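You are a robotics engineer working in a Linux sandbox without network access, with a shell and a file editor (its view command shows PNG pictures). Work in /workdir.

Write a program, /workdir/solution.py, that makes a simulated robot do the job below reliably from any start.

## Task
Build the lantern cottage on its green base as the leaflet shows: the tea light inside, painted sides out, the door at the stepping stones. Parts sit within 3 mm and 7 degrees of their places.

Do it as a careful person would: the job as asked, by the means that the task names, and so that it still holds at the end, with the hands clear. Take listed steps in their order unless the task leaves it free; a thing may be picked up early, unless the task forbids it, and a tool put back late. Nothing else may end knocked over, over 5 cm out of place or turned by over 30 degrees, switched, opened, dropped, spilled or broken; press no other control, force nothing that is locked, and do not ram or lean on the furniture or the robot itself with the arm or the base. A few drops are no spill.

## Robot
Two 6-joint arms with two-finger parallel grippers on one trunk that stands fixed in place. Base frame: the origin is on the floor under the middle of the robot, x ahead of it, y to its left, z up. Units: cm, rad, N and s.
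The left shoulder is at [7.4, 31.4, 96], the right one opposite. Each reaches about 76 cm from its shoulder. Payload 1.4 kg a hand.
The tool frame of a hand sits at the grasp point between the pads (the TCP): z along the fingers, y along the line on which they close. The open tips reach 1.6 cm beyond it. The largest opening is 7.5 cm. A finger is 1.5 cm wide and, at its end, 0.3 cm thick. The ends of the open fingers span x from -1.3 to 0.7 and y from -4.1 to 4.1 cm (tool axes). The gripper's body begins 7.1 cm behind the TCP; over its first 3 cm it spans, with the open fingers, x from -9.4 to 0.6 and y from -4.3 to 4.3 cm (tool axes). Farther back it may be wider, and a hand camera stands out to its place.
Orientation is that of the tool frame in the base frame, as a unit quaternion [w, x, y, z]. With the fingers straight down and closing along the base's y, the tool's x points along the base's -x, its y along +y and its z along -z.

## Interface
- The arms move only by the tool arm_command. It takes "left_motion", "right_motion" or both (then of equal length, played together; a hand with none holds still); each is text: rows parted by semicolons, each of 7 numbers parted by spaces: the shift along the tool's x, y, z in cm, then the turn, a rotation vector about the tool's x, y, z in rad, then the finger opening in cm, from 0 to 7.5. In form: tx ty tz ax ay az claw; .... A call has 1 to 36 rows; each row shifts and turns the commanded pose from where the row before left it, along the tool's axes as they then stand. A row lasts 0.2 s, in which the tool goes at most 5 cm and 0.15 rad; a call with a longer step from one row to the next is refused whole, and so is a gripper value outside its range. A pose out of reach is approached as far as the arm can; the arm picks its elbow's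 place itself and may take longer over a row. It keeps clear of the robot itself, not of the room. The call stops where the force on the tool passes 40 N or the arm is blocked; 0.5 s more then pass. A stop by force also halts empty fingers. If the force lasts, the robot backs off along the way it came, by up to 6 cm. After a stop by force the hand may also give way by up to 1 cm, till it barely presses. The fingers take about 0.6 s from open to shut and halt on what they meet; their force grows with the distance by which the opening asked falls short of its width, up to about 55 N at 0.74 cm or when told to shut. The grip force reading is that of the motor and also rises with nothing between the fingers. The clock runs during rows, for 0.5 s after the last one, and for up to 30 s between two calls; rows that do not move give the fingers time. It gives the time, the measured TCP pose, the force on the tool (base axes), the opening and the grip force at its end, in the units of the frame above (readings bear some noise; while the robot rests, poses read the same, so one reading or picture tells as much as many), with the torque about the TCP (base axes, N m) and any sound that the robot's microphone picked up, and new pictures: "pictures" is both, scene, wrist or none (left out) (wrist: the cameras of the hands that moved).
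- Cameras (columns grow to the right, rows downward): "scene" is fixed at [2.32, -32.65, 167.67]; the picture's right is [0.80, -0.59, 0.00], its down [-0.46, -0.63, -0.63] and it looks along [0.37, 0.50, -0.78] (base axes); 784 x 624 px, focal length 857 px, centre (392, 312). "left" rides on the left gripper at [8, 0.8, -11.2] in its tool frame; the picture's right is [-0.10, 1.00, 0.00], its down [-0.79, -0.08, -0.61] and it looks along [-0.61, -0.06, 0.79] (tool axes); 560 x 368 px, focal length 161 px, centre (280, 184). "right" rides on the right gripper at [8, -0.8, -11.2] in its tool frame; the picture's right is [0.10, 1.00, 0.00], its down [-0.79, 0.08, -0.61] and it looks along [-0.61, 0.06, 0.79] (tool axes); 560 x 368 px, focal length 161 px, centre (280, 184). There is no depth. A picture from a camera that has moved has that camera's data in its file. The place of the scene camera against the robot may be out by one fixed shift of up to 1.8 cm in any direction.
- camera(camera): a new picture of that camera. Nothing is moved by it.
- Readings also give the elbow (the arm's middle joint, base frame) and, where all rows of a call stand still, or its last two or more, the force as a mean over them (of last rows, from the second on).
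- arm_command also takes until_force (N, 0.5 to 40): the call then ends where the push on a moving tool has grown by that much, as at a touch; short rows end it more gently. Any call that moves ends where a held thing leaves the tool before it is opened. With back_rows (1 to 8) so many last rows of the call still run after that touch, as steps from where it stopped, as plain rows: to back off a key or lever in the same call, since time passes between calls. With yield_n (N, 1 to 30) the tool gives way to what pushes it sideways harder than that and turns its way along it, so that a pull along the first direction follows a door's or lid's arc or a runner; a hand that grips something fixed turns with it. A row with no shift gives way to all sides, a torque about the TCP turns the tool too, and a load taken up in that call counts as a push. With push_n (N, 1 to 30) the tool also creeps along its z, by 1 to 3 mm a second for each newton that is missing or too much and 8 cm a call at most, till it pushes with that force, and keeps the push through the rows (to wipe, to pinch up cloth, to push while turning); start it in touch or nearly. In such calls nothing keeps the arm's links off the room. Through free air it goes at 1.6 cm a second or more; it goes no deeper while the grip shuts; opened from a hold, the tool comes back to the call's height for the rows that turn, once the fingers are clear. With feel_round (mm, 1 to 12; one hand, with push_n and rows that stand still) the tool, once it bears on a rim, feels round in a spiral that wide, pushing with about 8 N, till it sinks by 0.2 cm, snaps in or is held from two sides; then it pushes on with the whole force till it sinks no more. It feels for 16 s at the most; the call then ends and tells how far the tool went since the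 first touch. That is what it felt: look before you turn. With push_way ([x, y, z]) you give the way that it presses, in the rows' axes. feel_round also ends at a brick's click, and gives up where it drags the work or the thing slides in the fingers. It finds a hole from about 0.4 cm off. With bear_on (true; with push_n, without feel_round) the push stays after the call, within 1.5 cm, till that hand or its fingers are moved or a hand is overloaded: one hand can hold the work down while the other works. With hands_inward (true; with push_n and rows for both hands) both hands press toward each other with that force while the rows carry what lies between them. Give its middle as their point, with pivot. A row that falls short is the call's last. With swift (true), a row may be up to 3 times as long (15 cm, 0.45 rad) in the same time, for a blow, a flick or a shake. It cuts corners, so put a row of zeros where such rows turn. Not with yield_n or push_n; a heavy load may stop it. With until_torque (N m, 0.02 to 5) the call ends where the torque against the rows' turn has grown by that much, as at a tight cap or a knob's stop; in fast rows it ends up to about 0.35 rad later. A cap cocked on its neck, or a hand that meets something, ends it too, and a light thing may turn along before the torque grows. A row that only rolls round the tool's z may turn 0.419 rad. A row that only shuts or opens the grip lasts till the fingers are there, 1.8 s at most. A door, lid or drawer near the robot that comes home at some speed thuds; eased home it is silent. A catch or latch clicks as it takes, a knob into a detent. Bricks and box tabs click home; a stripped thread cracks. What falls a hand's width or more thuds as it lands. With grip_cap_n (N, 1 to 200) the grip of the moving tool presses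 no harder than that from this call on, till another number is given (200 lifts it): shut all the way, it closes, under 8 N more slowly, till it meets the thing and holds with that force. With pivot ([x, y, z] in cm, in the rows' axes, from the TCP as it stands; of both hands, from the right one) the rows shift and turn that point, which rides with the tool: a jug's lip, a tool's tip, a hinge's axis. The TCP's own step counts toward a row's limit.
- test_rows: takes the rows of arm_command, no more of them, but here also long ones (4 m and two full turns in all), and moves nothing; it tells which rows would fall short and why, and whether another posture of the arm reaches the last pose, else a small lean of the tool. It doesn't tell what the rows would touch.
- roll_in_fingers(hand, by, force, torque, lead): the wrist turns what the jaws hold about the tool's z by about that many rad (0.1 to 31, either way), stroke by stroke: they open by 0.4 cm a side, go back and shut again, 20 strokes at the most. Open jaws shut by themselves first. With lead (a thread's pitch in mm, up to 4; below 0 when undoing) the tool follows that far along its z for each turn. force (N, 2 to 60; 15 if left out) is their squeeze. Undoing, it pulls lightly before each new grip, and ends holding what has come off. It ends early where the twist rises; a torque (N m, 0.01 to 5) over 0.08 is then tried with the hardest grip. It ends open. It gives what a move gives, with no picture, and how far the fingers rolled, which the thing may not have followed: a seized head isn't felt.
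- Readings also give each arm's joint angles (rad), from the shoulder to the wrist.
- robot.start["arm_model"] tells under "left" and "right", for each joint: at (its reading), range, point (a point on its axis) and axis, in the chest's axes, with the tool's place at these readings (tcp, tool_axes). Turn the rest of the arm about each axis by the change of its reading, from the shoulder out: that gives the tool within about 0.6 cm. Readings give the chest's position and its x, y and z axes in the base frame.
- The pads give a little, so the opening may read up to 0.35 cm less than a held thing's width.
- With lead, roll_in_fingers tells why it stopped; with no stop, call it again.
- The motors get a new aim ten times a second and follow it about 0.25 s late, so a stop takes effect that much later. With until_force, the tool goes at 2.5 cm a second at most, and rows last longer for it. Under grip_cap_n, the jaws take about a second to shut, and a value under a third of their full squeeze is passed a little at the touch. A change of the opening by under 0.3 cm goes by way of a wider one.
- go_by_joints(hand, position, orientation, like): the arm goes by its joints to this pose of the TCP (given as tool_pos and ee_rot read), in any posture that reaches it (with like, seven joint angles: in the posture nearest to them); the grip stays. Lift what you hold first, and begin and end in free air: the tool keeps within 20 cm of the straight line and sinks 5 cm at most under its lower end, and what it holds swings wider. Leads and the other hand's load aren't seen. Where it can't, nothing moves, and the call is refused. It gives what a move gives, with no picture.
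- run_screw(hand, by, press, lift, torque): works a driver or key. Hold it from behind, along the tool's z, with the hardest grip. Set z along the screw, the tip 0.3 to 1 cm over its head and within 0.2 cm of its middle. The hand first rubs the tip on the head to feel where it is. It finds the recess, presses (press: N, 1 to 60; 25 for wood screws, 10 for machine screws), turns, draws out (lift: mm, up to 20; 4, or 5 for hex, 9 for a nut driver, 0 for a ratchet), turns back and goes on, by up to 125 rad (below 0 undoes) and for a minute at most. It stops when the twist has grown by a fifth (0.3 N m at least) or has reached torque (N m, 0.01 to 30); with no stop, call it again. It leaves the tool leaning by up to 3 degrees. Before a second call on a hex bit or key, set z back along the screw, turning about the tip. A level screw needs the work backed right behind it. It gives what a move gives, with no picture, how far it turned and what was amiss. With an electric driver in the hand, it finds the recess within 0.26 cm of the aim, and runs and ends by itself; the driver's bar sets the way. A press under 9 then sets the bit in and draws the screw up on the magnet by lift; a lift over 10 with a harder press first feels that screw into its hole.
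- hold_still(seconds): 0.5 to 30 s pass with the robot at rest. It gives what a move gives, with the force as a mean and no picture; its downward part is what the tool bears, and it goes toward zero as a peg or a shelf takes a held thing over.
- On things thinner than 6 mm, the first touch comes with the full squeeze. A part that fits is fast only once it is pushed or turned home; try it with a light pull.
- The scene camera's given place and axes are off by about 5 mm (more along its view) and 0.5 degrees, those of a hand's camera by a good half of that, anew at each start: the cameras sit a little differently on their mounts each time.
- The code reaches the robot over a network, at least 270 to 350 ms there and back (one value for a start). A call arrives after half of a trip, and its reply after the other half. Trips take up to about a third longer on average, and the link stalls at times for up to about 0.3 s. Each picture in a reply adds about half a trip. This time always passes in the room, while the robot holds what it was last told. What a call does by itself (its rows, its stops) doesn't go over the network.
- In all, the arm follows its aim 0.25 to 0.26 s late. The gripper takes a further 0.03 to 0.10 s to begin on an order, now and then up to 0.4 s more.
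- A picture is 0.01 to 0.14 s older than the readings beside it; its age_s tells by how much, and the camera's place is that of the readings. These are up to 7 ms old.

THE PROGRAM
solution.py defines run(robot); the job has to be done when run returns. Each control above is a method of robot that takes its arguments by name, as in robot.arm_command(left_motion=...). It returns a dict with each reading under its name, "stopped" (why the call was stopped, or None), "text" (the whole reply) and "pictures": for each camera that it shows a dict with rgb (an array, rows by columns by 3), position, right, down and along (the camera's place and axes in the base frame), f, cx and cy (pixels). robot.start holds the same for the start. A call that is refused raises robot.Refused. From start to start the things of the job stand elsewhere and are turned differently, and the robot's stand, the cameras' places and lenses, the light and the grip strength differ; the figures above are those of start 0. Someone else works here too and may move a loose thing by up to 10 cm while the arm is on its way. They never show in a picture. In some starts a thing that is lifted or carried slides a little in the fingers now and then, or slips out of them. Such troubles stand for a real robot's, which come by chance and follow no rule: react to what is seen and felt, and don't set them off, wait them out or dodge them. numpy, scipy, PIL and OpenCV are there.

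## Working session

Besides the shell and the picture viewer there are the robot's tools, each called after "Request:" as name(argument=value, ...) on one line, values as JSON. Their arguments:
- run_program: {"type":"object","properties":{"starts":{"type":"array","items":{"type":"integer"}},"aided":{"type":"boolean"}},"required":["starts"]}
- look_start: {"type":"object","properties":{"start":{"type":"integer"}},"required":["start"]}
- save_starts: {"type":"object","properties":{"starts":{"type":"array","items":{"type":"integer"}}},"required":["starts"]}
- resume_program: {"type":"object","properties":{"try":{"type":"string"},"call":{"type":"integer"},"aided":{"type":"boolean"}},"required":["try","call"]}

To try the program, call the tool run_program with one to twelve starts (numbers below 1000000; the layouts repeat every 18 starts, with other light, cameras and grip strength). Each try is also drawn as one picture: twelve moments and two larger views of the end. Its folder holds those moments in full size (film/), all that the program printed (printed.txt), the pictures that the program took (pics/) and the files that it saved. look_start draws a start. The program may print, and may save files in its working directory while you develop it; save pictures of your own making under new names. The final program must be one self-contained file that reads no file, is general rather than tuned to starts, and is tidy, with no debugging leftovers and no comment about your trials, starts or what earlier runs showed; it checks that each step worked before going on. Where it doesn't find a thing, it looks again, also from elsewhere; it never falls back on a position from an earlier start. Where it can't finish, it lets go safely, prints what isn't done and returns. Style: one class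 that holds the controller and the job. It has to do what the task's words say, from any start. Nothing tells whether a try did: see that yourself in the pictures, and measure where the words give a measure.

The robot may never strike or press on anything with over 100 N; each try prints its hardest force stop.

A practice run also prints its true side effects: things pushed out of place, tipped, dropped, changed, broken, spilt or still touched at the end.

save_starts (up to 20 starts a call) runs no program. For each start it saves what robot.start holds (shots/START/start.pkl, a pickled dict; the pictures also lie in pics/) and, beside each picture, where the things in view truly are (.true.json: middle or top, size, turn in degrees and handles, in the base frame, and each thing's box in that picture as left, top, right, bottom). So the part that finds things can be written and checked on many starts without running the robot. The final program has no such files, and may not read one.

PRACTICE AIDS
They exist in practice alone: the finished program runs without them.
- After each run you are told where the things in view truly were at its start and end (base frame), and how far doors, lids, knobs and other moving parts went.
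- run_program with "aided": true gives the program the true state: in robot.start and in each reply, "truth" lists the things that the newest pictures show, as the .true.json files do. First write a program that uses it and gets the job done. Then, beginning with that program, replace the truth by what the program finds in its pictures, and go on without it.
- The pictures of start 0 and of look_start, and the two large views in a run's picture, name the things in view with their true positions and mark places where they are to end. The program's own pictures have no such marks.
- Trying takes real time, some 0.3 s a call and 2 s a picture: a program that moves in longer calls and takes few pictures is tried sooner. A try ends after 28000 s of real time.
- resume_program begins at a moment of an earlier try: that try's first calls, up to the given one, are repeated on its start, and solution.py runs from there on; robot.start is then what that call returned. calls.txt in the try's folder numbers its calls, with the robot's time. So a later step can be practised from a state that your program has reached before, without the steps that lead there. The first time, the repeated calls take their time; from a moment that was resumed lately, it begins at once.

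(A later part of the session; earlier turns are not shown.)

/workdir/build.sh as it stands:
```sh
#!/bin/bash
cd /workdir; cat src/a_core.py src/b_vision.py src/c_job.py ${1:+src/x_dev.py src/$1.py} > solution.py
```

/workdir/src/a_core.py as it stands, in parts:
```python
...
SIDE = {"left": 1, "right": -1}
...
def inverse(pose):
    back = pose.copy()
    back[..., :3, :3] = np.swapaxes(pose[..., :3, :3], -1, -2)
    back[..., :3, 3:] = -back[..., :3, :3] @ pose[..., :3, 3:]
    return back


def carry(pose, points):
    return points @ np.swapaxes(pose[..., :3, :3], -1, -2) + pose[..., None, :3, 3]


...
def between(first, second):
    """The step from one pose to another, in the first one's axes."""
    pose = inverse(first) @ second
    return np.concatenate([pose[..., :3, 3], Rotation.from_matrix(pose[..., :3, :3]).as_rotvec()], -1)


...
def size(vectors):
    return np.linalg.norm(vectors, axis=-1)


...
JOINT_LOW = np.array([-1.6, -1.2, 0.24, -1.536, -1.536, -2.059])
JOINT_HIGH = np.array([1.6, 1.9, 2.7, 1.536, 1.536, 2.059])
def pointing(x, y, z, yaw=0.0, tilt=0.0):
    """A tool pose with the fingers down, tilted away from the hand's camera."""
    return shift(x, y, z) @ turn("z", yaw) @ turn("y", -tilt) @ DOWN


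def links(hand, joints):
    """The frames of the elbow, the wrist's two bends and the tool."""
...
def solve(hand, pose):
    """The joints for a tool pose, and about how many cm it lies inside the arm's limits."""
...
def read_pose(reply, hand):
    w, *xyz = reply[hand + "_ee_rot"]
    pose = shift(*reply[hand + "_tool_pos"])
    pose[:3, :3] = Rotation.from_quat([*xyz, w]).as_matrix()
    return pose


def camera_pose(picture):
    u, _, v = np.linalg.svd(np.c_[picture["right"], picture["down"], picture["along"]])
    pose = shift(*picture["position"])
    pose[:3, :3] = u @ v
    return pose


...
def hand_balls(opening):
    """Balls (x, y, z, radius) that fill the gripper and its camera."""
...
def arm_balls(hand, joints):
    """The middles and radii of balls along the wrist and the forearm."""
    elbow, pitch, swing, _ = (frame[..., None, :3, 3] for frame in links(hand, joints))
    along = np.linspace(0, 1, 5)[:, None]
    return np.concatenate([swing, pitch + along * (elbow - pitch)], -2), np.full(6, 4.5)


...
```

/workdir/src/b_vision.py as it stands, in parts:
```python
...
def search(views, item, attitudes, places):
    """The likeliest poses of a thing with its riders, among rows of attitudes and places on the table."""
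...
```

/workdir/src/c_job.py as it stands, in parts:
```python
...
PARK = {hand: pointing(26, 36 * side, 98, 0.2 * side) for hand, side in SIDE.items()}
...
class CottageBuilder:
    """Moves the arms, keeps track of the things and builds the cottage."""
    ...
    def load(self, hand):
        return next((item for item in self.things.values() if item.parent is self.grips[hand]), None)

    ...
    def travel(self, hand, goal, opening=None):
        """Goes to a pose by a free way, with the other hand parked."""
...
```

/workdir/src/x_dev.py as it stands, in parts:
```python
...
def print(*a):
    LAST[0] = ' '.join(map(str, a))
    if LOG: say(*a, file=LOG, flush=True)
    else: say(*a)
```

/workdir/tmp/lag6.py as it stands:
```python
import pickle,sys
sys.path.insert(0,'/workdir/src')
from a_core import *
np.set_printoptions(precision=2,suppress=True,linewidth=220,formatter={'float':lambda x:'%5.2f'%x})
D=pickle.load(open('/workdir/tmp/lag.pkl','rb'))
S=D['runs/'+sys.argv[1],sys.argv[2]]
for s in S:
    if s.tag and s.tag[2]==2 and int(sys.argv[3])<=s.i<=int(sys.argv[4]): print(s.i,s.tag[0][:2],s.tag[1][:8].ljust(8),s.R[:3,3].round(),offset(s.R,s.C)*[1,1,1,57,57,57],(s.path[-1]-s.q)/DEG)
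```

```bash
cd /workdir && ls runs/011_start2/film runs/011_start7/film | head -40; python - <<'EOF'
import pickle,re,sys
sys.path.insert(0,'src')
from a_core import *
L=pickle.load(open('runs/011_start7/log.pkl','rb'))
for i in list(range(540,566))+[580,583]:
    r=L[i][2]
    if 'right_tool_pos' in r: print(i,r['right_tool_pos'],r['right_elbow'],r['right_joint angles'],re.findall('right hand out.*',r['text'])and'OUT')
EOF
```

```text
runs/011_start2/film:
00_0s.png
01_62s.png
02_97s.png
03_143s.png
04_200s.png
05_283s.png
06_439s.png
07_609s.png
08_801s.png
09_941s.png
10_1099s.png
11_1254s.png

runs/011_start7/film:
00_0s.png
01_62s.png
02_99s.png
03_164s.png
04_232s.png
05_335s.png
06_461s.png
07_641s.png
08_834s.png
09_1035s.png
10_1213s.png
11_1381s.png
540 [26.15, -36.03, 97.67] [6.49, -30.19, 122.41] [-0.295, -0.056, 0.0, 1.895, 1.316, 1.545, -0.079] []
542 [26.15, -36.03, 97.67] [6.49, -30.19, 122.41] [-0.295, -0.056, 0.0, 1.895, 1.316, 1.545, -0.079] []
544 [26.15, -36.03, 97.67] [6.49, -30.19, 122.41] [-0.295, -0.056, 0.0, 1.895, 1.316, 1.545, -0.079] []
546 [26.14, -36.03, 97.67] [6.49, -30.19, 122.41] [-0.295, -0.056, 0.0, 1.895, 1.316, 1.545, -0.079] []
547 [26.14, -36.03, 97.67] [6.49, -30.19, 122.41] [-0.295, -0.056, 0.0, 1.895, 1.316, 1.545, -0.079] []
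549 [26.14, -36.03, 97.67] [6.49, -30.19, 122.41] [-0.295, -0.056, 0.0, 1.895, 1.316, 1.545, -0.079] []
550 [26.12, -36.0, 97.64] [6.49, -30.19, 122.41] [-0.295, -0.056, 0.0, 1.895, 1.316, 1.545, -0.08] []
552 [26.12, -36.0, 97.64] [6.49, -30.07, 122.4] [-0.295, -0.056, 0.0, 1.895, 1.316, 1.545, -0.08] []
553 [31.16, 12.1, 89.94] [11.48, -10.31, 114.89] [1.3, 0.771, 0.0, 1.299, 0.874, 2.676, 1.307] OUT
555 [31.15, 12.28, 89.78] [11.48, -10.31, 114.89] [1.299, 0.771, 0.0, 1.304, 0.859, 2.67, 1.299] OUT
557 [31.18, 12.25, 89.79] [11.5, -10.38, 114.9] [1.299, 0.771, 0.0, 1.304, 0.859, 2.67, 1.299] OUT
559 [31.18, 12.25, 89.79] [11.5, -10.38, 114.9] [1.299, 0.771, 0.0, 1.304, 0.859, 2.67, 1.299] OUT
561 [31.18, 12.25, 89.79] [11.5, -10.38, 114.9] [1.299, 0.771, 0.0, 1.304, 0.859, 2.67, 1.299] OUT
563 [31.18, 12.25, 89.78] [11.5, -10.38, 114.9] [1.299, 0.771, 0.0, 1.304, 0.859, 2.67, 1.299] OUT
565 [26.26, 12.53, 95.0] [9.4, -7.59, 112.51] [1.419, 0.895, 0.0, 0.906, 1.534, 2.737, 1.744] OUT
580 [30.48, 10.01, 99.29] [11.21, -9.49, 114.2] [1.321, 0.808, 0.0, 0.899, 1.525, 2.766, 1.618] OUT
583 [30.21, 13.77, 88.59] [10.9, -12.92, 117.2] [1.293, 0.641, 0.0, 1.567, 0.464, 2.531, 1.176] OUT
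```

View /workdir/runs/011_start7/film.png

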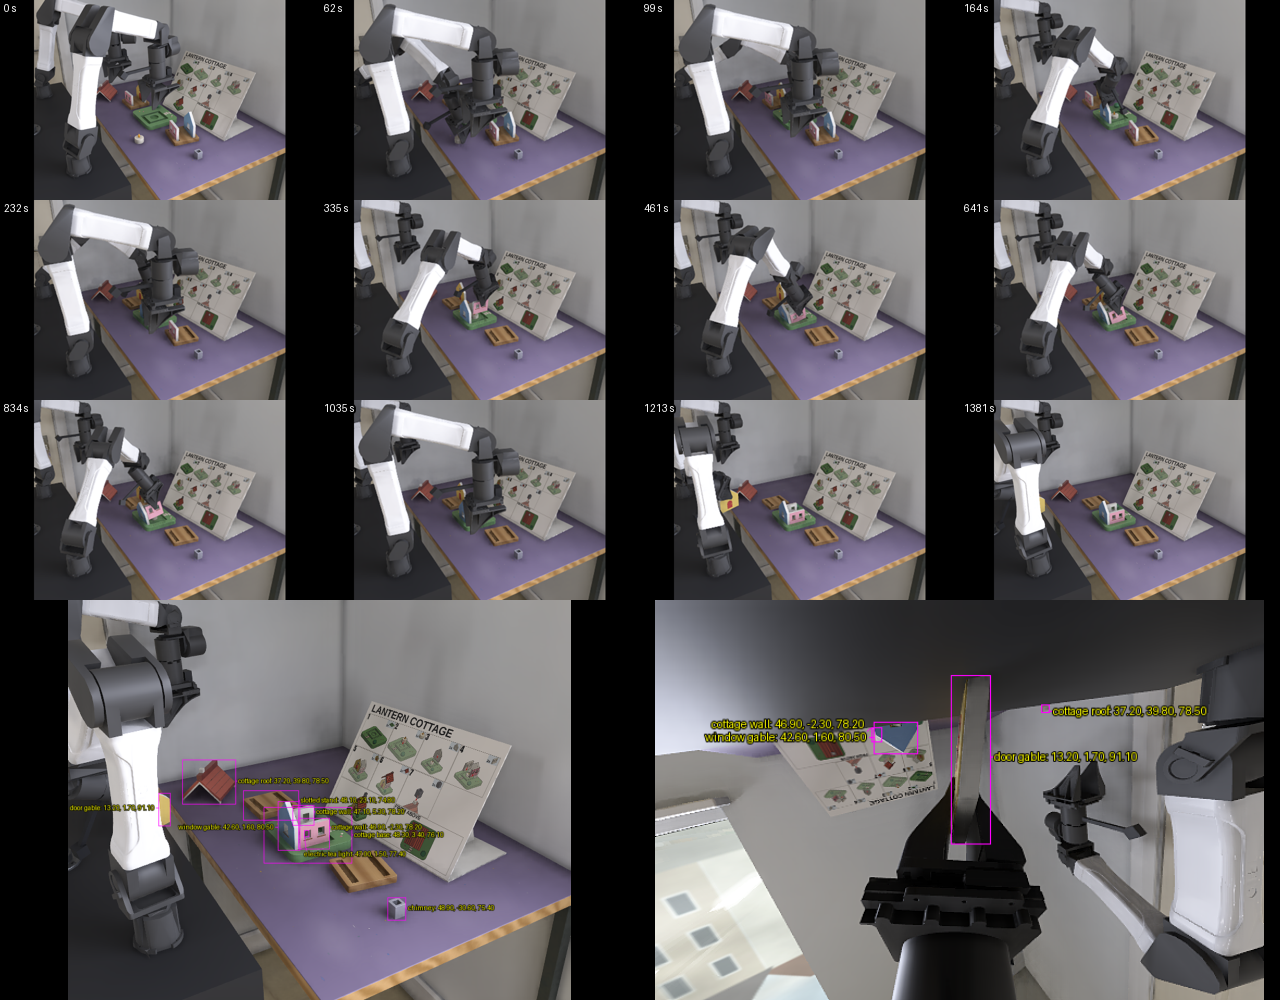

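```bash
cd /workdir && cat > tmp/ov.py <<'EOF'
import pickle,sys
sys.path.insert(0,'/workdir/src')
from a_core import *
L=pickle.load(open('runs/011_start7/log.pkl','rb'))
pic=L[0][2]['pictures']['scene']; C=camera_pose(pic); print(C[:3,3],pic['f'],pic['rgb'].shape)
ims=[]
for name,t in (('09_1035s',1035),('01_62s',62)):
    im=cv2.imread(f'runs/011_start7/film/{name}.png'); k=im.shape[1]/pic['rgb'].shape[1]
    r=min((r for _,_,r in L if 'right_tool_pos' in r),key=lambda r:abs(r['time_s']-t))
    R=read_pose(r,'right'); q=solve('right',R)[0]; m,rad=arm_balls('right',q); b=hand_balls(r['right_gripper_width'])
    F=links('right',q)
    ex=[(carry(F[1],np.array([[x,0,z]]))[0],rr) for x,z,rr in eval(sys.argv[1])]
    for col,S in (((0,255,255),list(zip(m,rad))+list(zip(carry(R,b[:,:3]),b[:,3]))),((0,0,255),ex)):
      for p,rr in S:
        c=carry(inverse(C),p[None])[0]; u=(c[:2]/c[2]*pic['f']+(pic['cx'],pic['cy']))*k
        cv2.circle(im,tuple(u.astype(int).tolist()),int(rr/c[2]*pic['f']*k),col,1,cv2.LINE_AA)
    ims.append(im[:460,100:700])
cv2.imwrite('tmp/m.png',np.hstack(ims))
EOF
python tmp/ov.py "[(5.2,-7.4,3.9)]"
```

```text
[ -5.58 -96.29 138.32] 857.2 (624, 784, 3)
```

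View /workdir/tmp/m.png

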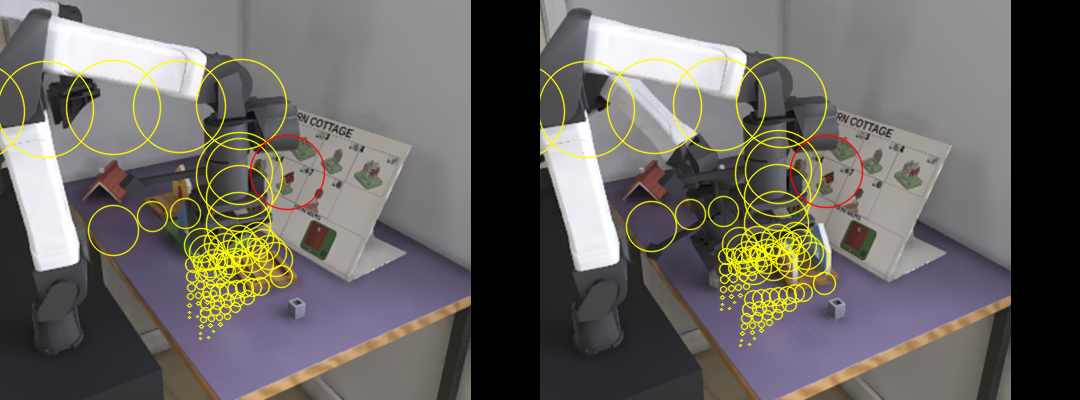

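```bash
cd /workdir && cat > tmp/ov.py <<'EOF'
import pickle,sys
sys.path.insert(0,'/workdir/src')
from a_core import *
r=pickle.load(open('runs/011_start7/log.pkl','rb'))[0][2]
pic=r['pictures']['scene']; C=camera_pose(pic); k=1.5
im=cv2.resize(pic['rgb'][:,:,::-1],None,fx=k,fy=k)
for h in ('right',):
    R=read_pose(r,h); q=solve(h,R)[0]; m,rad=arm_balls(h,q); b=hand_balls(r[h+'_gripper_width']); b=b[b[:,3]>1.5]
    F=links(h,q); print(q)
    ex=[(carry(F[1],np.array([[x,0,z]]))[0],rr) for x,z,rr in eval(sys.argv[1])]
    for col,S in (((0,255,255),list(zip(m,rad))+list(zip(carry(R,b[:,:3]),b[:,3]))),((0,0,255),ex)):
      for p,rr in S:
        c=carry(inverse(C),p[None])[0]; u=(c[:2]/c[2]*pic['f']+(pic['cx'],pic['cy']))*k
        cv2.circle(im,tuple(u.astype(int).tolist()),int(rr/c[2]*pic['f']*k),col,1,cv2.LINE_AA)
cv2.imwrite('tmp/m.png',im[:600,100:900])
EOF
python tmp/ov.py "[(5.2,-7.4,3.9)]"
```

```text
[ 0.31317081  0.28640167  1.57777604  1.28189084  0.00565386 -0.31315816]
```

View /workdir/tmp/m.png

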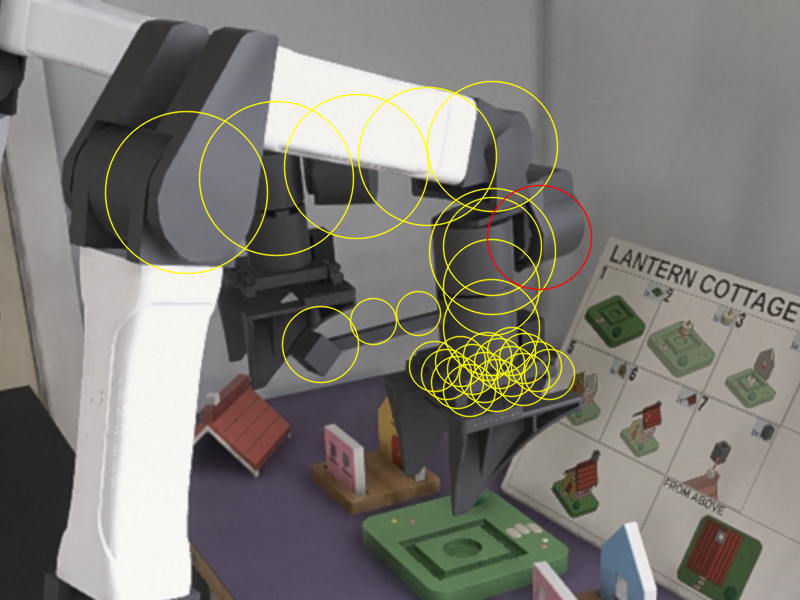

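```bash
cd /workdir && cat > src/e7.py <<'EOF'


def run(robot):
    b = CottageBuilder(robot); rng = np.random.default_rng(int(robot.start['left_tool_pos'][0] * 100)); out = []
    for h in SIDE:
        b.travel(h, PARK[h])
    t = time.time()
    while time.time() - t < 420:
        h = ('left', 'right')[len(out) % 2]
        while True:
            q = rng.uniform(JOINT_LOW + .05, JOINT_HIGH - .05); T = links(h, q)[3]; p = T[:3, 3]
            if 24 < p[0] < 66 and -35 < p[1] < 58 and 75 < p[2] < 102 and T[2, 2] < -0.25 and solve(h, T)[1] > 1 and size(solve(h, T)[0] - q) < .01: break
        q0 = solve(h, b.command[h])[0]; qs = np.linspace(q0, q, 17); P = links(h, qs)[3]
        rows = "; ".join(" ".join(f"{v:.5f}" for v in (*row, 3)) for row in between(P[:-1], P[1:]))
        try: txt = robot.test_rows(**{h + '_motion': rows})['text']
        except robot.Refused as e: txt = 'REFUSED ' + str(e)
        out.append((h, qs, txt))
    pickle.dump(out, open('probe.pkl', 'wb')); say(len(out))
EOF
./build.sh e7
```

```text
(no output)
```

Request:
run_program(starts=[7,2])

```text
start 7: the program ran to its end; ended at 404 s after 1047 calls; force stops 0; side effects: none; picture: runs/012_start7/film.png
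truly, at the start (base frame, cm): cottage base middle [49.2, 4.1, 76.1], turned 91.0 degrees; door gable middle [51.7, 23.2, 80.0], turned -89.0 degrees; cottage wall middle [44.7, 23.1, 77.7], turned -89.0 degrees; window gable middle [54.8, -16.4, 80.0], turned -100.0 degrees; cottage wall middle [47.9, -15.2, 77.7], turned -100.0 degrees; cottage roof middle [37.2, 39.8, 78.5], turned 138.0 degrees; chimney middle [48.9, -30.6, 75.4], turned -91.0 degrees; electric tea light middle [34.4, -9.9, 75.8], turned -36.0 degrees; slotted stand middle [51.3, -15.8, 74.8], turned -100.0 degrees; slotted stand middle [48.2, 23.1, 74.8], turned -89.0 degrees; leaflet middle [71.4, -5.5, 87.3], turned -84.0 degrees
truly, at the end (base frame, cm): cottage base middle [49.2, 4.1, 76.1], turned 91.0 degrees; door gable middle [51.7, 23.2, 80.0], turned -89.0 degrees; cottage wall middle [44.7, 23.1, 77.7], turned -89.0 degrees; window gable middle [54.8, -16.4, 80.0], turned -100.0 degrees; cottage wall middle [47.9, -15.2, 77.7], turned -100.0 degrees; cottage roof middle [37.2, 39.8, 78.5], turned 138.0 degrees; chimney middle [48.9, -30.6, 75.4], turned -91.0 degrees; electric tea light middle [34.4, -9.9, 75.8], turned -36.0 degrees; slotted stand middle [48.2, 23.1, 74.8], turned -89.0 degrees; slotted stand middle [51.3, -15.8, 74.8], turned -100.0 degrees
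truly, parts that move: door lever turns from 0 (shut) to 40 (open) degrees: -0 at the start, -0 to -0 on the way, -0 at the end
1045

start 2: the program ran to its end; ended at 387 s after 1174 calls; force stops 0; side effects: none; picture: runs/012_start2/film.png
truly, at the start (base frame, cm): cottage base middle [44.1, 12.8, 76.1], turned 178.0 degrees; door gable middle [55.6, 32.7, 80.0], turned -99.0 degrees; cottage wall middle [48.7, 33.7, 77.7], turned -99.0 degrees; window gable middle [56.6, -3.3, 80.0], turned -90.0 degrees; cottage wall middle [49.6, -3.2, 77.7], turned -90.0 degrees; cottage roof middle [36.6, 51.1, 78.5], turned -146.0 degrees; chimney middle [50.5, -17.9, 75.4], turned -142.0 degrees; electric tea light middle [40.0, -1.7, 75.8], turned 161.0 degrees; slotted stand middle [52.1, 33.2, 74.8], turned -99.0 degrees; slotted stand middle [53.1, -3.3, 74.8], turned -90.0 degrees
truly, at the end (base frame, cm): cottage base middle [44.1, 12.8, 76.1], turned 178.0 degrees; door gable middle [55.6, 32.7, 80.0], turned -99.0 degrees; cottage wall middle [48.7, 33.7, 77.7], turned -99.0 degrees; window gable middle [56.6, -3.3, 80.0], turned -90.0 degrees; cottage wall middle [49.6, -3.2, 77.7], turned -90.0 degrees; cottage roof middle [36.6, 51.1, 78.5], turned -146.0 degrees; chimney middle [50.5, -17.9, 75.4], turned -142.0 degrees; electric tea light middle [40.0, -1.7, 75.8], turned 161.0 degrees; slotted stand middle [52.1, 33.2, 74.8], turned -99.0 degrees
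1172
```

```bash
cd /workdir && cat > tmp/pr.py <<'EOF'
import pickle,sys,re,collections
sys.path.insert(0,'/workdir/src')
from a_core import *
np.set_printoptions(precision=2,suppress=True,linewidth=220)
O=pickle.load(open('runs/012_start7/probe.pkl','rb'))+pickle.load(open('runs/012_start2/probe.pkl','rb'))
c=collections.Counter(re.sub(r'[-\d.]+','#',t)[:160] for _,_,t in O)
for k,v in c.most_common(8): print(v,repr(k))
bad=[(h,qs,t) for h,qs,t in O if 'body' in t or 'itself' in t or 'other' in t]
print(len(bad)); print(bad[0][2])
X=[];Y=[]
for h,qs,t in O:
    m=re.search(r'row (\d+): ([^;]*)',t)
    if m and 'body' in m[2]:
        k=int(m[1]); X.append((h,qs[k])); 
        Y+=[(h,q) for q in qs[1:k]]
    elif not m: Y+=[(h,q) for q in qs[1:]]
pickle.dump((X,Y),open('tmp/body.pkl','wb'))
for h,q in X[:40]:
    F=links(h,q); print(h[0],q,*[f[:3,3].round() for f in F],carry(F[3],np.array([[9,0,-12.]]))[0].round())
EOF
python tmp/pr.py
```

```text
2130 'every row is in reach'
17 "right hand would fall short: row # (row #: the arm would meet the robot's body; short by # cm and # rad; no clear posture reaches the last pose from here; it do"
14 "left hand would fall short: row # (row #: the arm would meet the robot's body; short by # cm and # rad; no clear posture reaches the last pose from here; it doe"
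8 "left hand would fall short: row #, # (row #: the arm would meet the robot's body; short by # cm and # rad; no clear posture reaches the last pose from here; it "
8 "right hand would fall short: row #, #, # (row #: the arm would meet the robot's body; short by # cm and # rad; no clear posture reaches the last pose from here;"
6 "right hand would fall short: row #, # (row #: the arm would meet the robot's body; short by # cm and # rad; no clear posture reaches the last pose from here; it"
6 "right hand would fall short: row #, # (row #: the arm would meet the robot's body; short by # cm and # rad; no clear posture reaches the last pose from here)"
4 "left hand would fall short: row #, # (row #: the arm would meet the robot's body; short by # cm and # rad; no clear posture reaches the last pose from here)"
87
right hand would fall short: row 16 (row 16: the arm would meet the robot's body; short by 1.0 cm and 0.105 rad; no clear posture reaches the last pose from here; it does with the tool turned by [0.052, 0.175, -0.192] rad about the base axes)
r [ 0.98  0.43  2.29  0.98 -0.97 -1.24] [ 13. -19. 120.] [ 22.  -6. 100.] [20. -9. 94.] [ 25. -22.  84.] [ 11. -16.  85.]
r [ 1.51  0.83  1.5   0.52 -0.97  1.23] [  7.  -9. 114.] [  9.  13. 101.] [ 9. 15. 94.] [25. 15. 88.] [ 19.   8. 100.]
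r [ 1.3   0.78  2.19 -0.69 -0.7   1.  ] [ 12. -10. 115.] [14. -0. 92.] [16.  5. 87.] [30.  8. 78.] [25. -5. 84.]
r [ 0.52 -0.13  2.39  1.02 -1.05 -0.27] [  5. -31. 122.] [ 24. -19. 111.] [ 23. -20. 104.] [ 26. -35.  95.] [ 13. -29. 100.]
l [-1.28  0.5   2.46  0.13  1.1  -0.83] [ 10.  16. 119.] [13.  6. 96.] [13.  6. 89.] [28. 13. 84.] [19. 17. 95.]
r [ 1.24  0.3   2.41  0.59 -0.86  1.  ] [  9. -21. 121.] [ 14.  -6. 101.] [14. -7. 94.] [ 27. -15.  87.] [ 22. -16. 101.]
l [-1.39  0.9   1.41  0.22  0.64 -1.15] [ 10.   8. 112.] [ 14. -14. 100.] [ 15. -18.  94.] [ 29. -21.  84.] [ 26. -10.  94.]
l [-1.32  0.67  2.27 -0.5   0.74  0.  ] [ 11.  12. 117.] [13.  2. 94.] [14. -3. 88.] [26. -5. 76.] [15.  6. 77.]
r [ 1.21  0.84  1.89  0.28 -1.05  0.79] [ 14. -10. 114.] [19.  4. 94.] [19.  5. 86.] [34. -2. 80.] [24. -7. 91.]
r [ 1.15  0.47  2.51  0.1  -0.49  1.14] [ 12. -17. 119.] [16. -8. 96.] [16. -8. 89.] [ 26. -14.  76.] [ 25. -18.  90.]
r [ 1.4   1.06  1.06  1.37 -0.77  1.45] [ 10.  -5. 109.] [ 14.  18. 101.] [14. 16. 94.] [28. 10. 86.] [ 27.  14. 100.]
r [ 1.35  0.81  1.88  0.21 -1.1   0.56] [ 11.  -9. 114.] [14.  6. 95.] [15.  8. 88.] [30.  2. 82.] [19. -5. 89.]
r [ 1.35  1.2   0.99  0.5  -0.95 -0.39] [ 12.  -4. 105.] [17. 19. 96.] [18. 22. 89.] [30. 20. 78.] [17. 14. 78.]
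l [-1.24  0.83  1.93  0.34  1.32  1.97] [ 13.  10. 114.] [18. -4. 93.] [18. -5. 86.] [33. -2. 78.] [ 21. -10.  73.]
r [ 1.18  0.69  2.19  0.48 -0.67  1.06] [ 13. -13. 116.] [18. -1. 94.] [17. -3. 87.] [ 28. -12.  77.] [ 26. -13.  92.]
l [-0.94  0.33  2.24  0.37  0.81  1.14] [ 12.  21. 121.] [ 23.   7. 104.] [24.  6. 96.] [32. 10. 82.] [18.  5. 83.]
l [-1.21  0.91  2.19 -1.08  0.69  0.05] [ 14.   9. 112.] [17.  2. 88.] [19. -4. 85.] [ 32. -10.  75.] [20. -1. 71.]
r [ 1.27  0.62  2.37 -0.62 -1.04 -0.45] [ 11. -14. 118.] [14. -4. 94.] [15.  1. 89.] [29.  1. 79.] [15. -3. 75.]
l [-1.04  0.22  2.42 -0.28  0.36  0.39] [ 10.  23. 122.] [ 19.   9. 103.] [21.  4. 98.] [29. -1. 84.] [16.  6. 85.]
r [ 0.56  0.49  2.35  0.52 -0.8  -0.44] [ 18. -22. 119.] [ 29. -16.  98.] [ 28. -16.  91.] [ 28. -29.  79.] [ 16. -23.  86.]
r [ 1.36  0.63  2.05  0.87 -1.29 -0.72] [ 10. -13. 117.] [13.  3. 98.] [12.  0. 91.] [26. -9. 86.] [ 12. -13.  86.]
l [-1.36  1.    1.26  0.78  0.45 -1.08] [ 11.   6. 110.] [ 16. -16.  99.] [ 16. -17.  92.] [ 27. -14.  79.] [27. -8. 92.]
l [-1.25  0.67  2.48 -1.07  0.35 -1.8 ] [ 12.  13. 117.] [14.  7. 92.] [16.  1. 88.] [29. -8. 82.] [29.  4. 91.]
l [-1.17  0.92  1.33  1.12  0.89  1.46] [ 15.   9. 112.] [ 24. -12. 101.] [ 23. -11.  94.] [31. -3. 80.] [17. -8. 81.]
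r [ 1.37  0.6   1.89  0.32 -0.8   1.02] [  9. -13. 118.] [ 13.   6. 102.] [14.  8. 95.] [28.  6. 86.] [23. -2. 97.]
l [ 1.17  0.36  2.53  0.43 -0.75  0.78] [ 10.  41. 121.] [15. 51. 98.] [15. 50. 91.] [25. 40. 82.] [20. 38. 96.]
r [ 1.11  0.66  2.48 -0.34 -1.06  0.42] [ 14. -14. 117.] [17. -8. 92.] [18. -6. 85.] [ 31. -14.  78.] [ 18. -20.  84.]
l [-1.39  0.38  2.37 -0.53  0.59 -1.59] [  8.  18. 121.] [ 11.   4. 100.] [12. -2. 96.] [26. -9. 89.] [25.  3. 98.]
r [ 0.96  0.86  2.47  0.18 -1.    1.34] [ 19. -12. 113.] [ 19. -11.  88.] [ 18. -13.  81.] [ 30. -25.  76.] [ 27. -19.  90.]
r [ 1.35  0.78  2.19 -0.84 -0.66  1.99] [ 11. -10. 115.] [13. -0. 92.] [14.  6. 88.] [29. 13. 84.] [26.  3. 95.]
l [-1.01  0.21  2.41 -0.35  0.16  0.5 ] [ 10.  24. 122.] [ 19.   9. 104.] [22.  4. 99.] [28. -4. 85.] [16.  4. 86.]
l [ 0.3   0.19  2.55  0.28 -0.77 -0.33] [ 13.  32. 122.] [ 27.  36. 102.] [28. 37. 94.] [29. 26. 81.] [17. 33. 87.]
l [-1.35  0.71  1.91 -0.    1.13  1.44] [ 10.  11. 116.] [14. -6. 98.] [15. -9. 91.] [ 29. -11.  82.] [ 15. -15.  78.]
l [ 0.41 -0.4   2.46  0.88 -0.78 -0.31] [ -2.  27. 120.] [ 21.  36. 114.] [ 22.  37. 107.] [25. 26. 93.] [12. 32. 98.]
r [ 1.24  0.54  2.26  0.97 -1.05  0.64] [ 11. -15. 119.] [16. -2. 97.] [14. -6. 92.] [ 27. -17.  89.] [ 20. -15. 102.]
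r [ 0.96  0.76  2.36  0.7  -0.95  1.19] [ 18. -14. 115.] [21. -8. 91.] [ 19. -12.  85.] [ 29. -25.  81.] [ 28. -18.  94.]
l [ 0.91  0.68  2.12  0.73 -0.9  -0.52] [ 17.  45. 117.] [26. 56. 96.] [24. 53. 89.] [28. 40. 79.] [15. 43. 86.]
l [-1.37  0.83  1.78  0.51  0.84 -1.09] [ 10.   9. 114.] [14. -8. 96.] [14. -8. 88.] [28. -4. 80.] [24. -0. 94.]
l [-1.3   1.05  1.79  0.23  1.25 -1.91] [ 13.   6. 109.] [16. -7. 88.] [16. -7. 80.] [33. -4. 79.] [25. -8. 91.]
r [-0.72  0.52  2.45  0.63  0.64 -1.53] [ 17. -40. 119.] [ 25. -47.  96.] [ 22. -45.  89.] [ 28. -31.  80.] [ 32. -35.  93.]
```

```bash
cd /workdir && cat > tmp/pr2.py <<'EOF'
import pickle,sys
sys.path.insert(0,'/workdir/src')
from a_core import *
np.set_printoptions(precision=1,suppress=True,linewidth=220)
X,Y=pickle.load(open('tmp/body.pkl','rb'))
X.append(('right',np.array([1.3,.771,1.299,.874,-1.105,-1.307])));X.append(('right',np.array([1.3,.771,1.299,.874,1.105,1.307])));X.append(('right',np.array([1.3,.771,1.299,.874,-1.105,1.307])))
b=hand_balls(3)
def f(h,q):
    F=links(h,q); P=np.r_[carry(F[3],b[:,:3]),[F[1][:3,3],F[2][:3,3]]]; r=np.r_[b[:,3],4.5,4.5]
    i=(P[:,0]-r).argmin(); return P[i,0]-r[i],P[i],F[3][:3,3],F[0][:3,3]
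x=np.array([f(*a)[0] for a in X]); y=np.array([f(*a)[0] for a in Y[::5]])
for a in X[-3:]: print(f(*a))
for t in (10,12,14,15,16,17,18,20): print(t,(x>t).sum(),'%.3f'%(y<t).mean())
for a,v in zip(X,x):
    if v>13: print(a[0][0],a[1].round(2).tolist(),'%.1f'%v,*f(*a)[1:])
print(links('left',solve('left',pointing(26,36,98,.2))[0])[3][:3,3], f('left',solve('left',pointing(26,36,98,.2))[0]))
EOF
python tmp/pr2.py
```

```text
(np.float64(13.478435109212164), array([ 18. ,  13.1, 108.5]), array([31.1, 12.1, 89.9]), array([ 11.5, -10.3, 114.9]))
(np.float64(4.096703029429335), array([ 4.3, 18. , 89.9]), array([ 6.2, 19.1, 89.9]), array([ 11.5, -10.3, 114.9]))
(np.float64(13.478435109212164), array([ 18. ,  13.1, 108.5]), array([34.4,  9.7, 97.4]), array([ 11.5, -10.3, 114.9]))
10 58 0.004
12 46 0.011
14 21 0.030
15 9 0.057
16 4 0.112
17 3 0.182
18 0 0.238
20 0 0.347
r [1.21, 0.84, 1.89, 0.28, -1.05, 0.79] 14.6 [19.1  4.5 93.6] [33.6 -2.5 80.3] [ 13.7  -9.8 113.6]
l [-1.24, 0.83, 1.93, 0.34, 1.32, 1.97] 13.4 [17.9 -4.2 93.2] [32.9 -1.5 77.8] [ 13.1   9.6 113.7]
l [-0.94, 0.33, 2.24, 0.37, 0.81, 1.14] 15.3 [17.9  5.1 83.4] [31.9 10.1 81.9] [ 12.2  21.5 121. ]
l [-1.04, 0.22, 2.42, -0.28, 0.36, 0.39] 13.6 [16.2  6.3 84.9] [29.2 -1.1 83.7] [  9.9  23.4 121.8]
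r [0.56, 0.49, 2.35, 0.52, -0.8, -0.44] 13.6 [ 16.2 -22.9  86. ] [ 28.  -28.9  78.8] [ 18.2 -22.4 119.3]
l [-1.17, 0.92, 1.33, 1.12, 0.89, 1.46] 14.6 [17.2 -8.2 81.2] [31.2 -3.1 80.5] [ 15.    8.8 111.9]
r [0.96, 0.86, 2.47, 0.18, -1.0, 1.34] 13.3 [ 17.8 -13.   81.1] [ 29.6 -24.7  76.5] [ 18.6 -11.9 113.2]
l [-1.01, 0.21, 2.41, -0.35, 0.16, 0.5] 13.1 [15.7  3.9 86.3] [28.1 -4.4 85.1] [  9.9  23.7 121.8]
l [0.3, 0.19, 2.55, 0.28, -0.77, -0.33] 14.0 [16.6 33.1 86.6] [28.5 25.9 81. ] [ 12.7  32.  121.9]
r [0.96, 0.76, 2.36, 0.7, -0.95, 1.19] 14.3 [ 18.8 -11.8  85.1] [ 28.8 -25.2  81.1] [ 17.6 -13.5 115.2]
r [-0.72, 0.52, 2.45, 0.63, 0.64, -1.53] 17.5 [ 19.4 -38.4  81.9] [ 27.7 -31.3  79.6] [ 17.3 -40.  118.9]
r [1.12, 0.79, 2.14, -0.84, 0.31, 0.8] 15.4 [19.9 -1.3 91.9] [26.6 17.1 77.2] [ 15.1 -11.3 114.6]
r [-0.84, 0.37, 2.5, 0.85, 0.81, -0.88] 14.9 [ 19.4 -44.9  92.5] [ 25.3 -29.9  86.4] [ 13.7 -38.5 120.6]
l [-0.84, -0.05, 2.57, 0.18, 0.9, 0.66] 13.9 [16.5 16.  86.4] [31.3 18.8 86.6] [  6.4  29.6 122.4]
r [0.8, 0.89, 2.37, 0.75, -0.89, 0.93] 15.3 [ 19.8 -15.7  82.8] [ 25.4 -31.7  79.8] [ 21.7 -13.8 112.6]
r [0.27, 0.28, 2.46, 0.57, -0.8, -0.9] 15.1 [ 17.7 -22.7  84.6] [ 26.1 -34.4  80.5] [ 15.  -27.5 121.3]
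r [-0.4, 1.13, 2.19, 0.69, 1.17, 0.12] 14.7 [ 17.3 -30.8  85.2] [ 24.5 -21.3  76. ] [ 29.9 -40.  107.2]
r [-0.77, 0.54, 2.33, 1.11, 0.8, -0.86] 17.5 [ 22.  -45.6  91.7] [ 25.7 -29.3  87.8] [ 17.2 -40.9 118.6]
r [-0.59, 0.29, 2.59, 0.46, 0.42, -1.46] 17.5 [ 19.4 -38.5  82.8] [ 26.  -30.4  78.9] [ 14.  -35.3 121.3]
l [-1.3, 1.15, 1.38, 0.27, 1.15, -0.94] 13.7 [ 18.2 -13.3  90. ] [ 34.5 -10.   78.9] [ 13.1   4.8 106.7]
r [1.04, 0.89, 2.36, -1.22, 0.31, 1.27] 14.6 [19.1 -7.9 87.5] [29.1 11.1 75.5] [ 17.5 -10.6 112.6]
l [-1.08, 0.83, 1.9, 1.27, 0.65, -0.94] 16.0 [20.5  2.5 88.8] [27.2 17.5 83.6] [ 16.1  11.  113.8]
l [-0.93, 0.37, 2.44, 0.87, 0.8, -0.7] 14.2 [18.7 12.9 93. ] [25.2 27.5 86.6] [ 12.9  20.7 120.6]
l [-1.18, 1.17, 1.66, 1.3, 1.08, -0.84] 14.3 [18.8 -0.7 80.9] [31.5 10.8 80.6] [ 16.1   5.7 106.4]
l [-1.21, 0.95, 1.77, 1.02, 0.75, -1.85] 13.9 [18.4 -2.5 85.3] [30.3  6.6 76.9] [ 14.4   8.  111.3]
r [1.03, 0.56, 2.48, -0.84, 0.48, 1.38] 14.2 [18.7 -9.  94.6] [25.3  9.4 79.9] [ 14.3 -16.3 118.4]
r [1.3, 0.99, 1.21, 0.98, -1.12, -0.57] 13.8 [16.4  4.  85.6] [30.9  7.9 84.5] [ 12.4  -6.9 110.6]
l [-1.02, 0.23, 2.27, 0.42, -0.19, -1.81] 14.7 [16.6  4.2 89.5] [24.5  1.7 81.9] [ 10.1  23.2 121.7]
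r [1.2, 0.96, 1.5, 0.1, -0.51, -1.77] 15.2 [17.8 25.2 82.6] [31.2 22.1 76.5] [ 14.6  -8.1 111.2]
r [0.48, 0.38, 2.36, 0.74, -0.9, -0.96] 13.8 [ 16.4 -21.   85. ] [ 26.6 -31.5  81.8] [ 16.4 -24.6 120.5]
r [0.98, 1.14, 1.54, 1.28, -0.67, -0.6] 13.9 [16.5 -9.1 85. ] [ 26.2 -15.1  75.3] [ 20.6  -8.4 106.9]
r [1.21, 0.86, 2.02, 0.37, -1.08, 0.51] 13.4 [17.9  1.  83.7] [30.9 -8.7 78.2] [ 13.9  -9.4 113.2]
l [0.4, 0.34, 2.5, 0.26, -0.74, -0.36] 14.2 [16.8 35.  84.8] [28.9 28.7 78.4] [ 15.9  34.2 120.9]
r [1.3, 0.77, 1.3, 0.87, -1.1, -1.31] 13.5 [ 18.   13.1 108.5] [31.1 12.1 89.9] [ 11.5 -10.3 114.9]
r [1.3, 0.77, 1.3, 0.87, -1.1, 1.31] 13.5 [ 18.   13.1 108.5] [34.4  9.7 97.4] [ 11.5 -10.3 114.9]
[26. 36. 98.] (np.float64(14.579400799428827), array([ 17.2,  34.2, 110. ]), array([26., 36., 98.]), array([  6. ,  30. , 122.3]))
```

```bash
cd /workdir && python tmp/lag6.py 011_start2 left 340 999 | grep PI | cut -c1-150; python tmp/lag6.py 011_start7 right 100 540 | awk 'NR%3==0' | cut -c1-150
```

```text
357 PI roof     [53.00 13.00 87.00] [-0.40 -1.00  0.54 -0.97  0.32 -0.62] [-0.92 -0.43 -0.19  0.34 -0.95  0.61]
384 PI roof     [53.00 12.00 88.00] [-0.51 -0.69 -0.04 -0.21  0.61 -0.56] [-0.81 -0.23  0.54 -0.01 -0.30  0.40]
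413 PI roof     [53.00 13.00 87.00] [-0.29 -0.98  0.48 -0.37 -0.03 -0.83] [-1.08 -0.28 -0.48  0.40 -0.30  0.40]
444 PI roof     [48.00 17.00 100.00] [-0.32 -0.63  0.60 -0.29 -0.36 -0.34] [-0.93 -0.51 -0.55  0.71  0.16  0.59]
448 PI roof     [53.00 12.00 87.00] [-0.43 -0.80  0.52 -0.06 -0.04 -0.80] [-1.00 -0.70  0.10  0.39 -0.01  0.25]
475 PI roof     [53.00 12.00 88.00] [-0.48 -0.92 -0.16 -0.22  0.76 -0.52] [-1.06  0.11  0.22 -0.12 -0.28  0.77]
502 PI roof     [53.00 12.00 88.00] [-0.32 -0.77  0.14 -0.13  0.50 -0.95] [-0.87  0.43 -1.08  1.15 -0.25 -0.06]
529 PI roof     [53.00 12.00 88.00] [-0.47 -0.86 -0.07 -0.17  0.53 -0.46] [-1.02 -0.18  0.51 -0.33 -0.17  0.76]
556 PI roof     [53.00 12.00 88.00] [-0.36 -0.97  0.20 -0.03  0.28 -0.52] [-1.17 -0.14 -0.20  0.08  0.03  0.84]
583 PI roof     [53.00 12.00 88.00] [-0.46 -0.79 -0.10 -0.03  0.37 -0.69] [-0.98 -0.17  0.53 -0.25 -0.05  0.39]
610 PI roof     [53.00 12.00 88.00] [-0.48 -0.82 -0.31  0.18  0.53 -0.33] [-1.09 -0.16  0.94 -0.80  0.19  0.94]
637 PI roof     [53.00 12.00 88.00] [-0.45 -0.76 -0.18 -0.13  0.29 -0.53] [-0.92 -0.33  1.04 -0.79 -0.11  0.54]
662 PI roof     [53.00 12.00 87.00] [-0.34 -0.74  0.28 -0.10  0.06 -0.93] [-0.88 -0.19 -0.28  0.52 -0.12 -0.04]
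687 PI roof     [53.00 13.00 88.00] [-0.41 -0.86  0.23  0.05  0.01 -0.81] [-1.10 -0.47  0.30 -0.04  0.10  0.35]
712 PI roof     [53.00 13.00 88.00] [-0.49 -0.80  0.10 -0.22  0.09 -0.57] [-0.96 -0.77  1.20 -0.75 -0.15  0.56]
739 PI roof     [53.00 12.00 88.00] [-0.45 -0.72 -0.22 -0.35  0.33 -0.71] [-0.79 -0.23  1.01 -0.67 -0.39  0.21]
764 PI roof     [53.00 12.00 87.00] [-0.35 -0.84  0.29 -0.38 -0.08 -0.79] [-0.92 -0.49  0.32 -0.16 -0.32  0.25]
149 PI first wa [33.00 -35.00 80.00] [-0.08  0.17 -0.30  0.06  0.53 -0.00] [ 0.34  0.63  0.03 -0.26 -0.05 -0.37]
183 PL first wa [50.00 -2.00 81.00] [-0.18  0.18 -0.51  0.32  0.36 -0.04] [ 0.14  0.49  0.34 -0.65  0.32 -0.39]
216 PL first wa [49.00 -2.00 81.00] [ 0.04  0.22 -0.34  0.07  0.05  0.08] [ 0.16  0.66 -0.35 -0.29  0.04 -0.11]
249 PL first wa [49.00 -2.00 81.00] [ 0.19  0.14 -0.32  0.21  0.12  0.05] [-0.07  0.80 -0.63 -0.18  0.27 -0.00]
292 PL first wa [49.00 -2.00 81.00] [ 0.18 -0.27 -1.07  0.13  0.14 -0.25] [-0.44  1.11  0.70 -1.78  0.25  0.08]
344 PL first wa [49.00 -2.00 81.00] [ 0.02  0.03 -0.26  0.76 -0.03  0.31] [-0.23  0.03  0.77 -1.24  0.80  0.20]
381 PL first wa [49.00 -2.00 81.00] [-0.08 -0.16 -0.75  0.31  0.55  0.17] [-0.33  0.63  0.67 -1.02  0.73  0.19]
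426 PL first wa [49.00 -3.00 81.00] [ 0.03 -0.44 -0.44  0.09  0.11 -0.23] [-0.47 -0.19  1.38 -1.23  0.20  0.20]
470 PL first wa [49.00 -3.00 81.00] [-0.21 -0.35 -0.35 -0.24 -0.00 -0.13] [-0.11 -0.49  1.76 -1.14 -0.19  0.04]
516 PL first wa [49.00 -2.00 81.00] [-0.22 -0.33 -0.58 -0.17  0.50 -0.33] [-0.21  0.17  0.97 -0.60  0.06 -0.17]
```

```bash
cd /workdir && awk '/PLACE first wall/{f=1} f&&/look/{print $2; exit}' runs/011_start7/dev.txt;  awk '/PLACE door gable/{f=1} f&&/look/{print $2; exit}' runs/011_start0/dev.txt; grep "plan first wall" runs/011_start7/dev.txt | head -8; python tmp/v.py 011_start7 72 96 rltgv | cut -c1-200
```

```text
56
79
 plan first wall right 3.5 way 9 give [0. 0. 0.] grasp [-1.2  0.   4.9] [-0.5   0.   -0.87] 0.3s
 plan first wall right 5.4 way None give [0. 0. 0.] grasp [0.  0.  4.9] [-0.17  0.   -0.98] 1.3s
 plan first wall right 5.3 way None give [0. 0. 0.] grasp [-0.03 -0.02  4.91] [-0.18 -0.   -0.98] 0.7s
 plan first wall right 0.3 way 0 give [0. 0. 0.] grasp [0.  0.  4.9] [ 0.34  0.   -0.94] 0.1s
 plan first wall right 0.3 way 0 give [0. 0. 0.] grasp [ 0.13 -0.01  4.74] [ 0.35  0.01 -0.94] 0.0s
 plan first wall right 4.0 way 2 give [0. 0. 0.] grasp [-0.1  -0.05  4.23] [ 0.51  0.   -0.86] 0.0s
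 plan first wall right 3.2 way 1 give [0. 0. 0.] grasp [-0.14 -0.06  4.26] [ 0.51  0.   -0.86] 0.0s
 plan first wall right 3.8 way 2 give [0. 0. 0.] grasp [-0.11 -0.06  4.25] [ 0.51 -0.   -0.86] 0.0s
 72 c172 g[-.44 .03 -.48 0.1 10.3 0.2] r[-1.2 -1.4 1.7 14.3 -3.4 0.4] l[-1.8 -2.0 -2.6 -4.6 4.6 -0.2] leaflet 64 .59, WG 277 .32, W1 31 .69
 73 c174 g[-.44 .05 -.49 0.0 10.6 0.4] r[.07 .03 1.0 15.2 -3.4 0.2] l[-2.0 -2.2 -2.1 -5.3 4.8 0.0] WG 244 .34, W1 46 .63
 74 c176 g[-.45 .06 -.49 0.1 10.5 0.4] r[.07 .04 .99 15.2 -3.4 0.1] l[-2.0 -2.2 -2.4 -5.3 4.8 0.0] WG 247 .33, W1 44 .59
 75 c178 g[-.45 .05 -.48 0.0 10.5 0.4] r[.07 .03 .96 15.3 -3.4 0.1] l[-2.0 -2.2 -2.6 -5.3 4.7 0.0] WG 246 .35, W1 46 .65
   caught False looks 5
  T (47.9 5.9 78.2 -179 0 75.2 81.3) (47.8 -2.6 79 -2 21 75.1 82.9)
RESULT W1 held
  T (47.9 5.8 78.2 -179 0 75.2 81.3) (47.5 -3.1 81.8 -2 19 77.9 85.7)
PLACE W1 right way 1 c180
 76 c182 g[-.50 .03 -.59 0.2 10.7 0.1] r[-1.5 -1.0 4.4 9.4 0.7 -0.1] l[.14 .22 -.24 0.2 0.1 0.1] WG 271 .33, W1 59 .71
 77 c184 g[-.49 .04 -.53 -0.0 11.3 0.2] r[-1.4 -1.1 1.9 9.8 1.2 -0.2] l[-.17 .18 -.49 0.3 0.2 -0.1] leaflet 69 .61, WG 291 .29, W1 38 .73
 78 c186 g[-.42 .03 -.51 0.0 10.6 0.2] r[-1.6 -1.2 1.8 10.6 -1.5 -0.1] l[-.84 -.03 -1.3 -0.4 1.6 0.0] leaflet 65 .62, WG 293 .28, W1 35 .72
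 79 c188 g[-.43 .03 -.49 0.0 10.5 0.1] r[-1.6 -1.2 1.7 13.4 -4.3 0.2] l[-2.7 -1.6 -3.0 -3.8 6.4 0.4] leaflet 64 .62, WG 289 .30, W1 35 .66
 80 c190 g[-.43 .06 -.51 -0.0 10.6 0.4] r[.57 .02 .99 14.4 -3.5 0.1] l[-2.5 -1.8 -2.5 -4.5 5.8 0.3] WG 229 .29, W1 40 .69
   caught False looks 3
  T (47.9 5.8 78.2 -179 0 75.2 81.3) (47.3 -2.5 79.1 -2 20 75.2 83.0)
RESULT W1 held
  T (47.9 5.8 78.2 -179 0 75.2 81.3) (46.9 -3.1 81.8 -2 19 78 85.7)
PLACE W1 right way 2 c191
 81 c193 g[-.46 .04 -.46 0.1 10.6 0.2] r[-1.4 -.94 3.9 9.6 0.6 -0.2] l[.22 .38 .05 0.1 0.1 0.1] leaflet 88 .65, WG 273 .25, W1 52 .71
 82 c195 g[-.52 .03 -.51 0.0 11.3 0.1] r[-1.3 -1.1 1.9 9.8 1.3 0.1] l[-.06 .25 -.35 0.2 0.2 -0.1] leaflet 68 .61, WG 282 .27, W1 37 .69
 83 c197 g[-.45 .02 -.49 0.0 10.7 0.1] r[-1.4 -1.2 1.8 10.6 -0.7 -0.1] l[-.56 .01 -1.1 -0.4 1.0 0.1] leaflet 66 .63, WG 292 .28, W1 34 .63
 84 c199 g[-.46 .02 -.46 0.0 10.4 0.1] r[-1.4 -1.2 1.7 13.5 -4.4 0.3] l[-2.3 -1.5 -2.8 -3.9 5.8 0.3] leaflet 62 .61, WG 280 .29, W1 34 .69
 85 c201 g[-.42 .05 -.51 -0.0 10.6 0.4] r[.53 .04 1.0 14.2 -3.8 0.3] l[-2.1 -1.7 -2.3 -4.4 5.4 0.2] WG 236 .28, W1 42 .60
   caught False looks 3
  T (47.9 5.8 78.2 -179 0 75.2 81.3) (47.3 -2.5 79.1 -2 20 75.2 83.0)
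RESULT W1 held
  T (47.9 5.8 78.2 -179 0 75.2 81.3) (46.9 -3 81.9 -2 19 78 85.8)
PLACE W1 right way 1 c202
 86 c204 g[-.42 .03 -.46 0.1 10.2 0.2] r[-1.4 -1.0 3.9 9.7 0.2 -0.0] l[.23 .26 .05 0.2 -0.0 -0.1] WG 271 .32, W1 51 .68
 87 c206 g[-.51 .03 -.50 0.0 11.3 0.2] r[-1.3 -1.1 1.9 9.7 1.5 0.1] l[-.09 .18 -.30 0.2 0.4 -0.1] leaflet 72 .60, WG 283 .29, W1 36 .72
 88 c208 g[-.49 .03 -.52 0.0 11.2 0.1] r[-1.3 -1.1 1.9 10.6 -0.0 -0.2] l[-.61 .00 -1.1 -0.5 1.0 0.0] leaflet 67 .61, WG 285 .28, W1 35 .67
 89 c210 g[-.41 .02 -.45 0.0 10.0 0.1] r[-1.4 -1.2 1.6 13.4 -5.4 0.2] l[-2.3 -1.5 -2.9 -3.9 5.8 0.3] leaflet 61 .60, WG 281 .33, W1 35 .74
 90 c212 g[-.43 .06 -.50 -0.0 10.6 0.4] r[.49 .03 1.0 14.2 -4.2 0.2] l[-2.1 -1.7 -2.4 -4.5 5.2 0.2] WG 235 .33, W1 43 .64
   caught False looks 3
  T (47.9 5.8 78.2 -179 0 75.2 81.3) (47.3 -2.6 79.1 -2 20 75.2 83.1)
RESULT W1 held
  T (47.9 5.8 78.2 -179 0 75.2 81.3) (46.9 -3.1 81.9 -2 19 78 85.8)
PLACE W1 right way 2 c213
 91 c215 g[-.45 .03 -.46 0.0 10.4 0.2] r[-1.2 -1.1 4.0 9.9 0.7 -0.1] l[.36 .23 -.02 -0.0 -0.1 -0.0] WG 264 .32, W1 49 .69, W2 27 .60
 92 c217 g[-.51 .03 -.52 0.1 11.4 0.1] r[-1.2 -1.1 1.9 9.8 1.6 0.1] l[.03 .21 -.32 0.0 0.1 0.0] leaflet 72 .59, WG 281 .28, W1 36 .67
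 93 c219 g[-.46 .02 -.46 0.0 10.5 0.1] r[-1.4 -1.3 1.8 10.8 -1.0 0.2] l[-.45 -.09 -1.1 -0.8 0.9 -0.2] leaflet 67 .61, WG 285 .29, W1 34 .69
 94 c221 g[-.46 .03 -.46 0.1 10.5 0.1] r[-1.4 -1.3 1.7 13.3 -4.4 0.1] l[-2.2 -1.7 -2.8 -4.0 5.9 0.2] leaflet 63 .61, WG 285 .33, W1 32 .65
 95 c223 g[-.46 .04 -.46 0.0 10.6 0.3] r[.48 .05 .97 14.0 -3.3 0.1] l[-2.1 -1.9 -2.3 -4.5 5.0 0.2] WG 239 .34, W1 40 .66
   caught False looks 3
  T (47.9 5.8 78.2 -179 0 75.2 81.3) (47.3 -2.6 79.1 -2 20 75.2 82.9)
RESULT W1 held
  T (47.9 5.8 78.2 -179 0 75.2 81.3) (46.9 -3 81.9 -2 18 78 85.7)
PLACE W1 right way 1 c224
 96 c226 g[-.45 .03 -.48 0.1 10.6 0.1] r[-1.1 -1.0 4.0 9.7 1.0 0.1] l[.48 .28 .00 0.2 -0.2 -0.2] WG 259 .33, W1 51 .74, W2 26 .65
```

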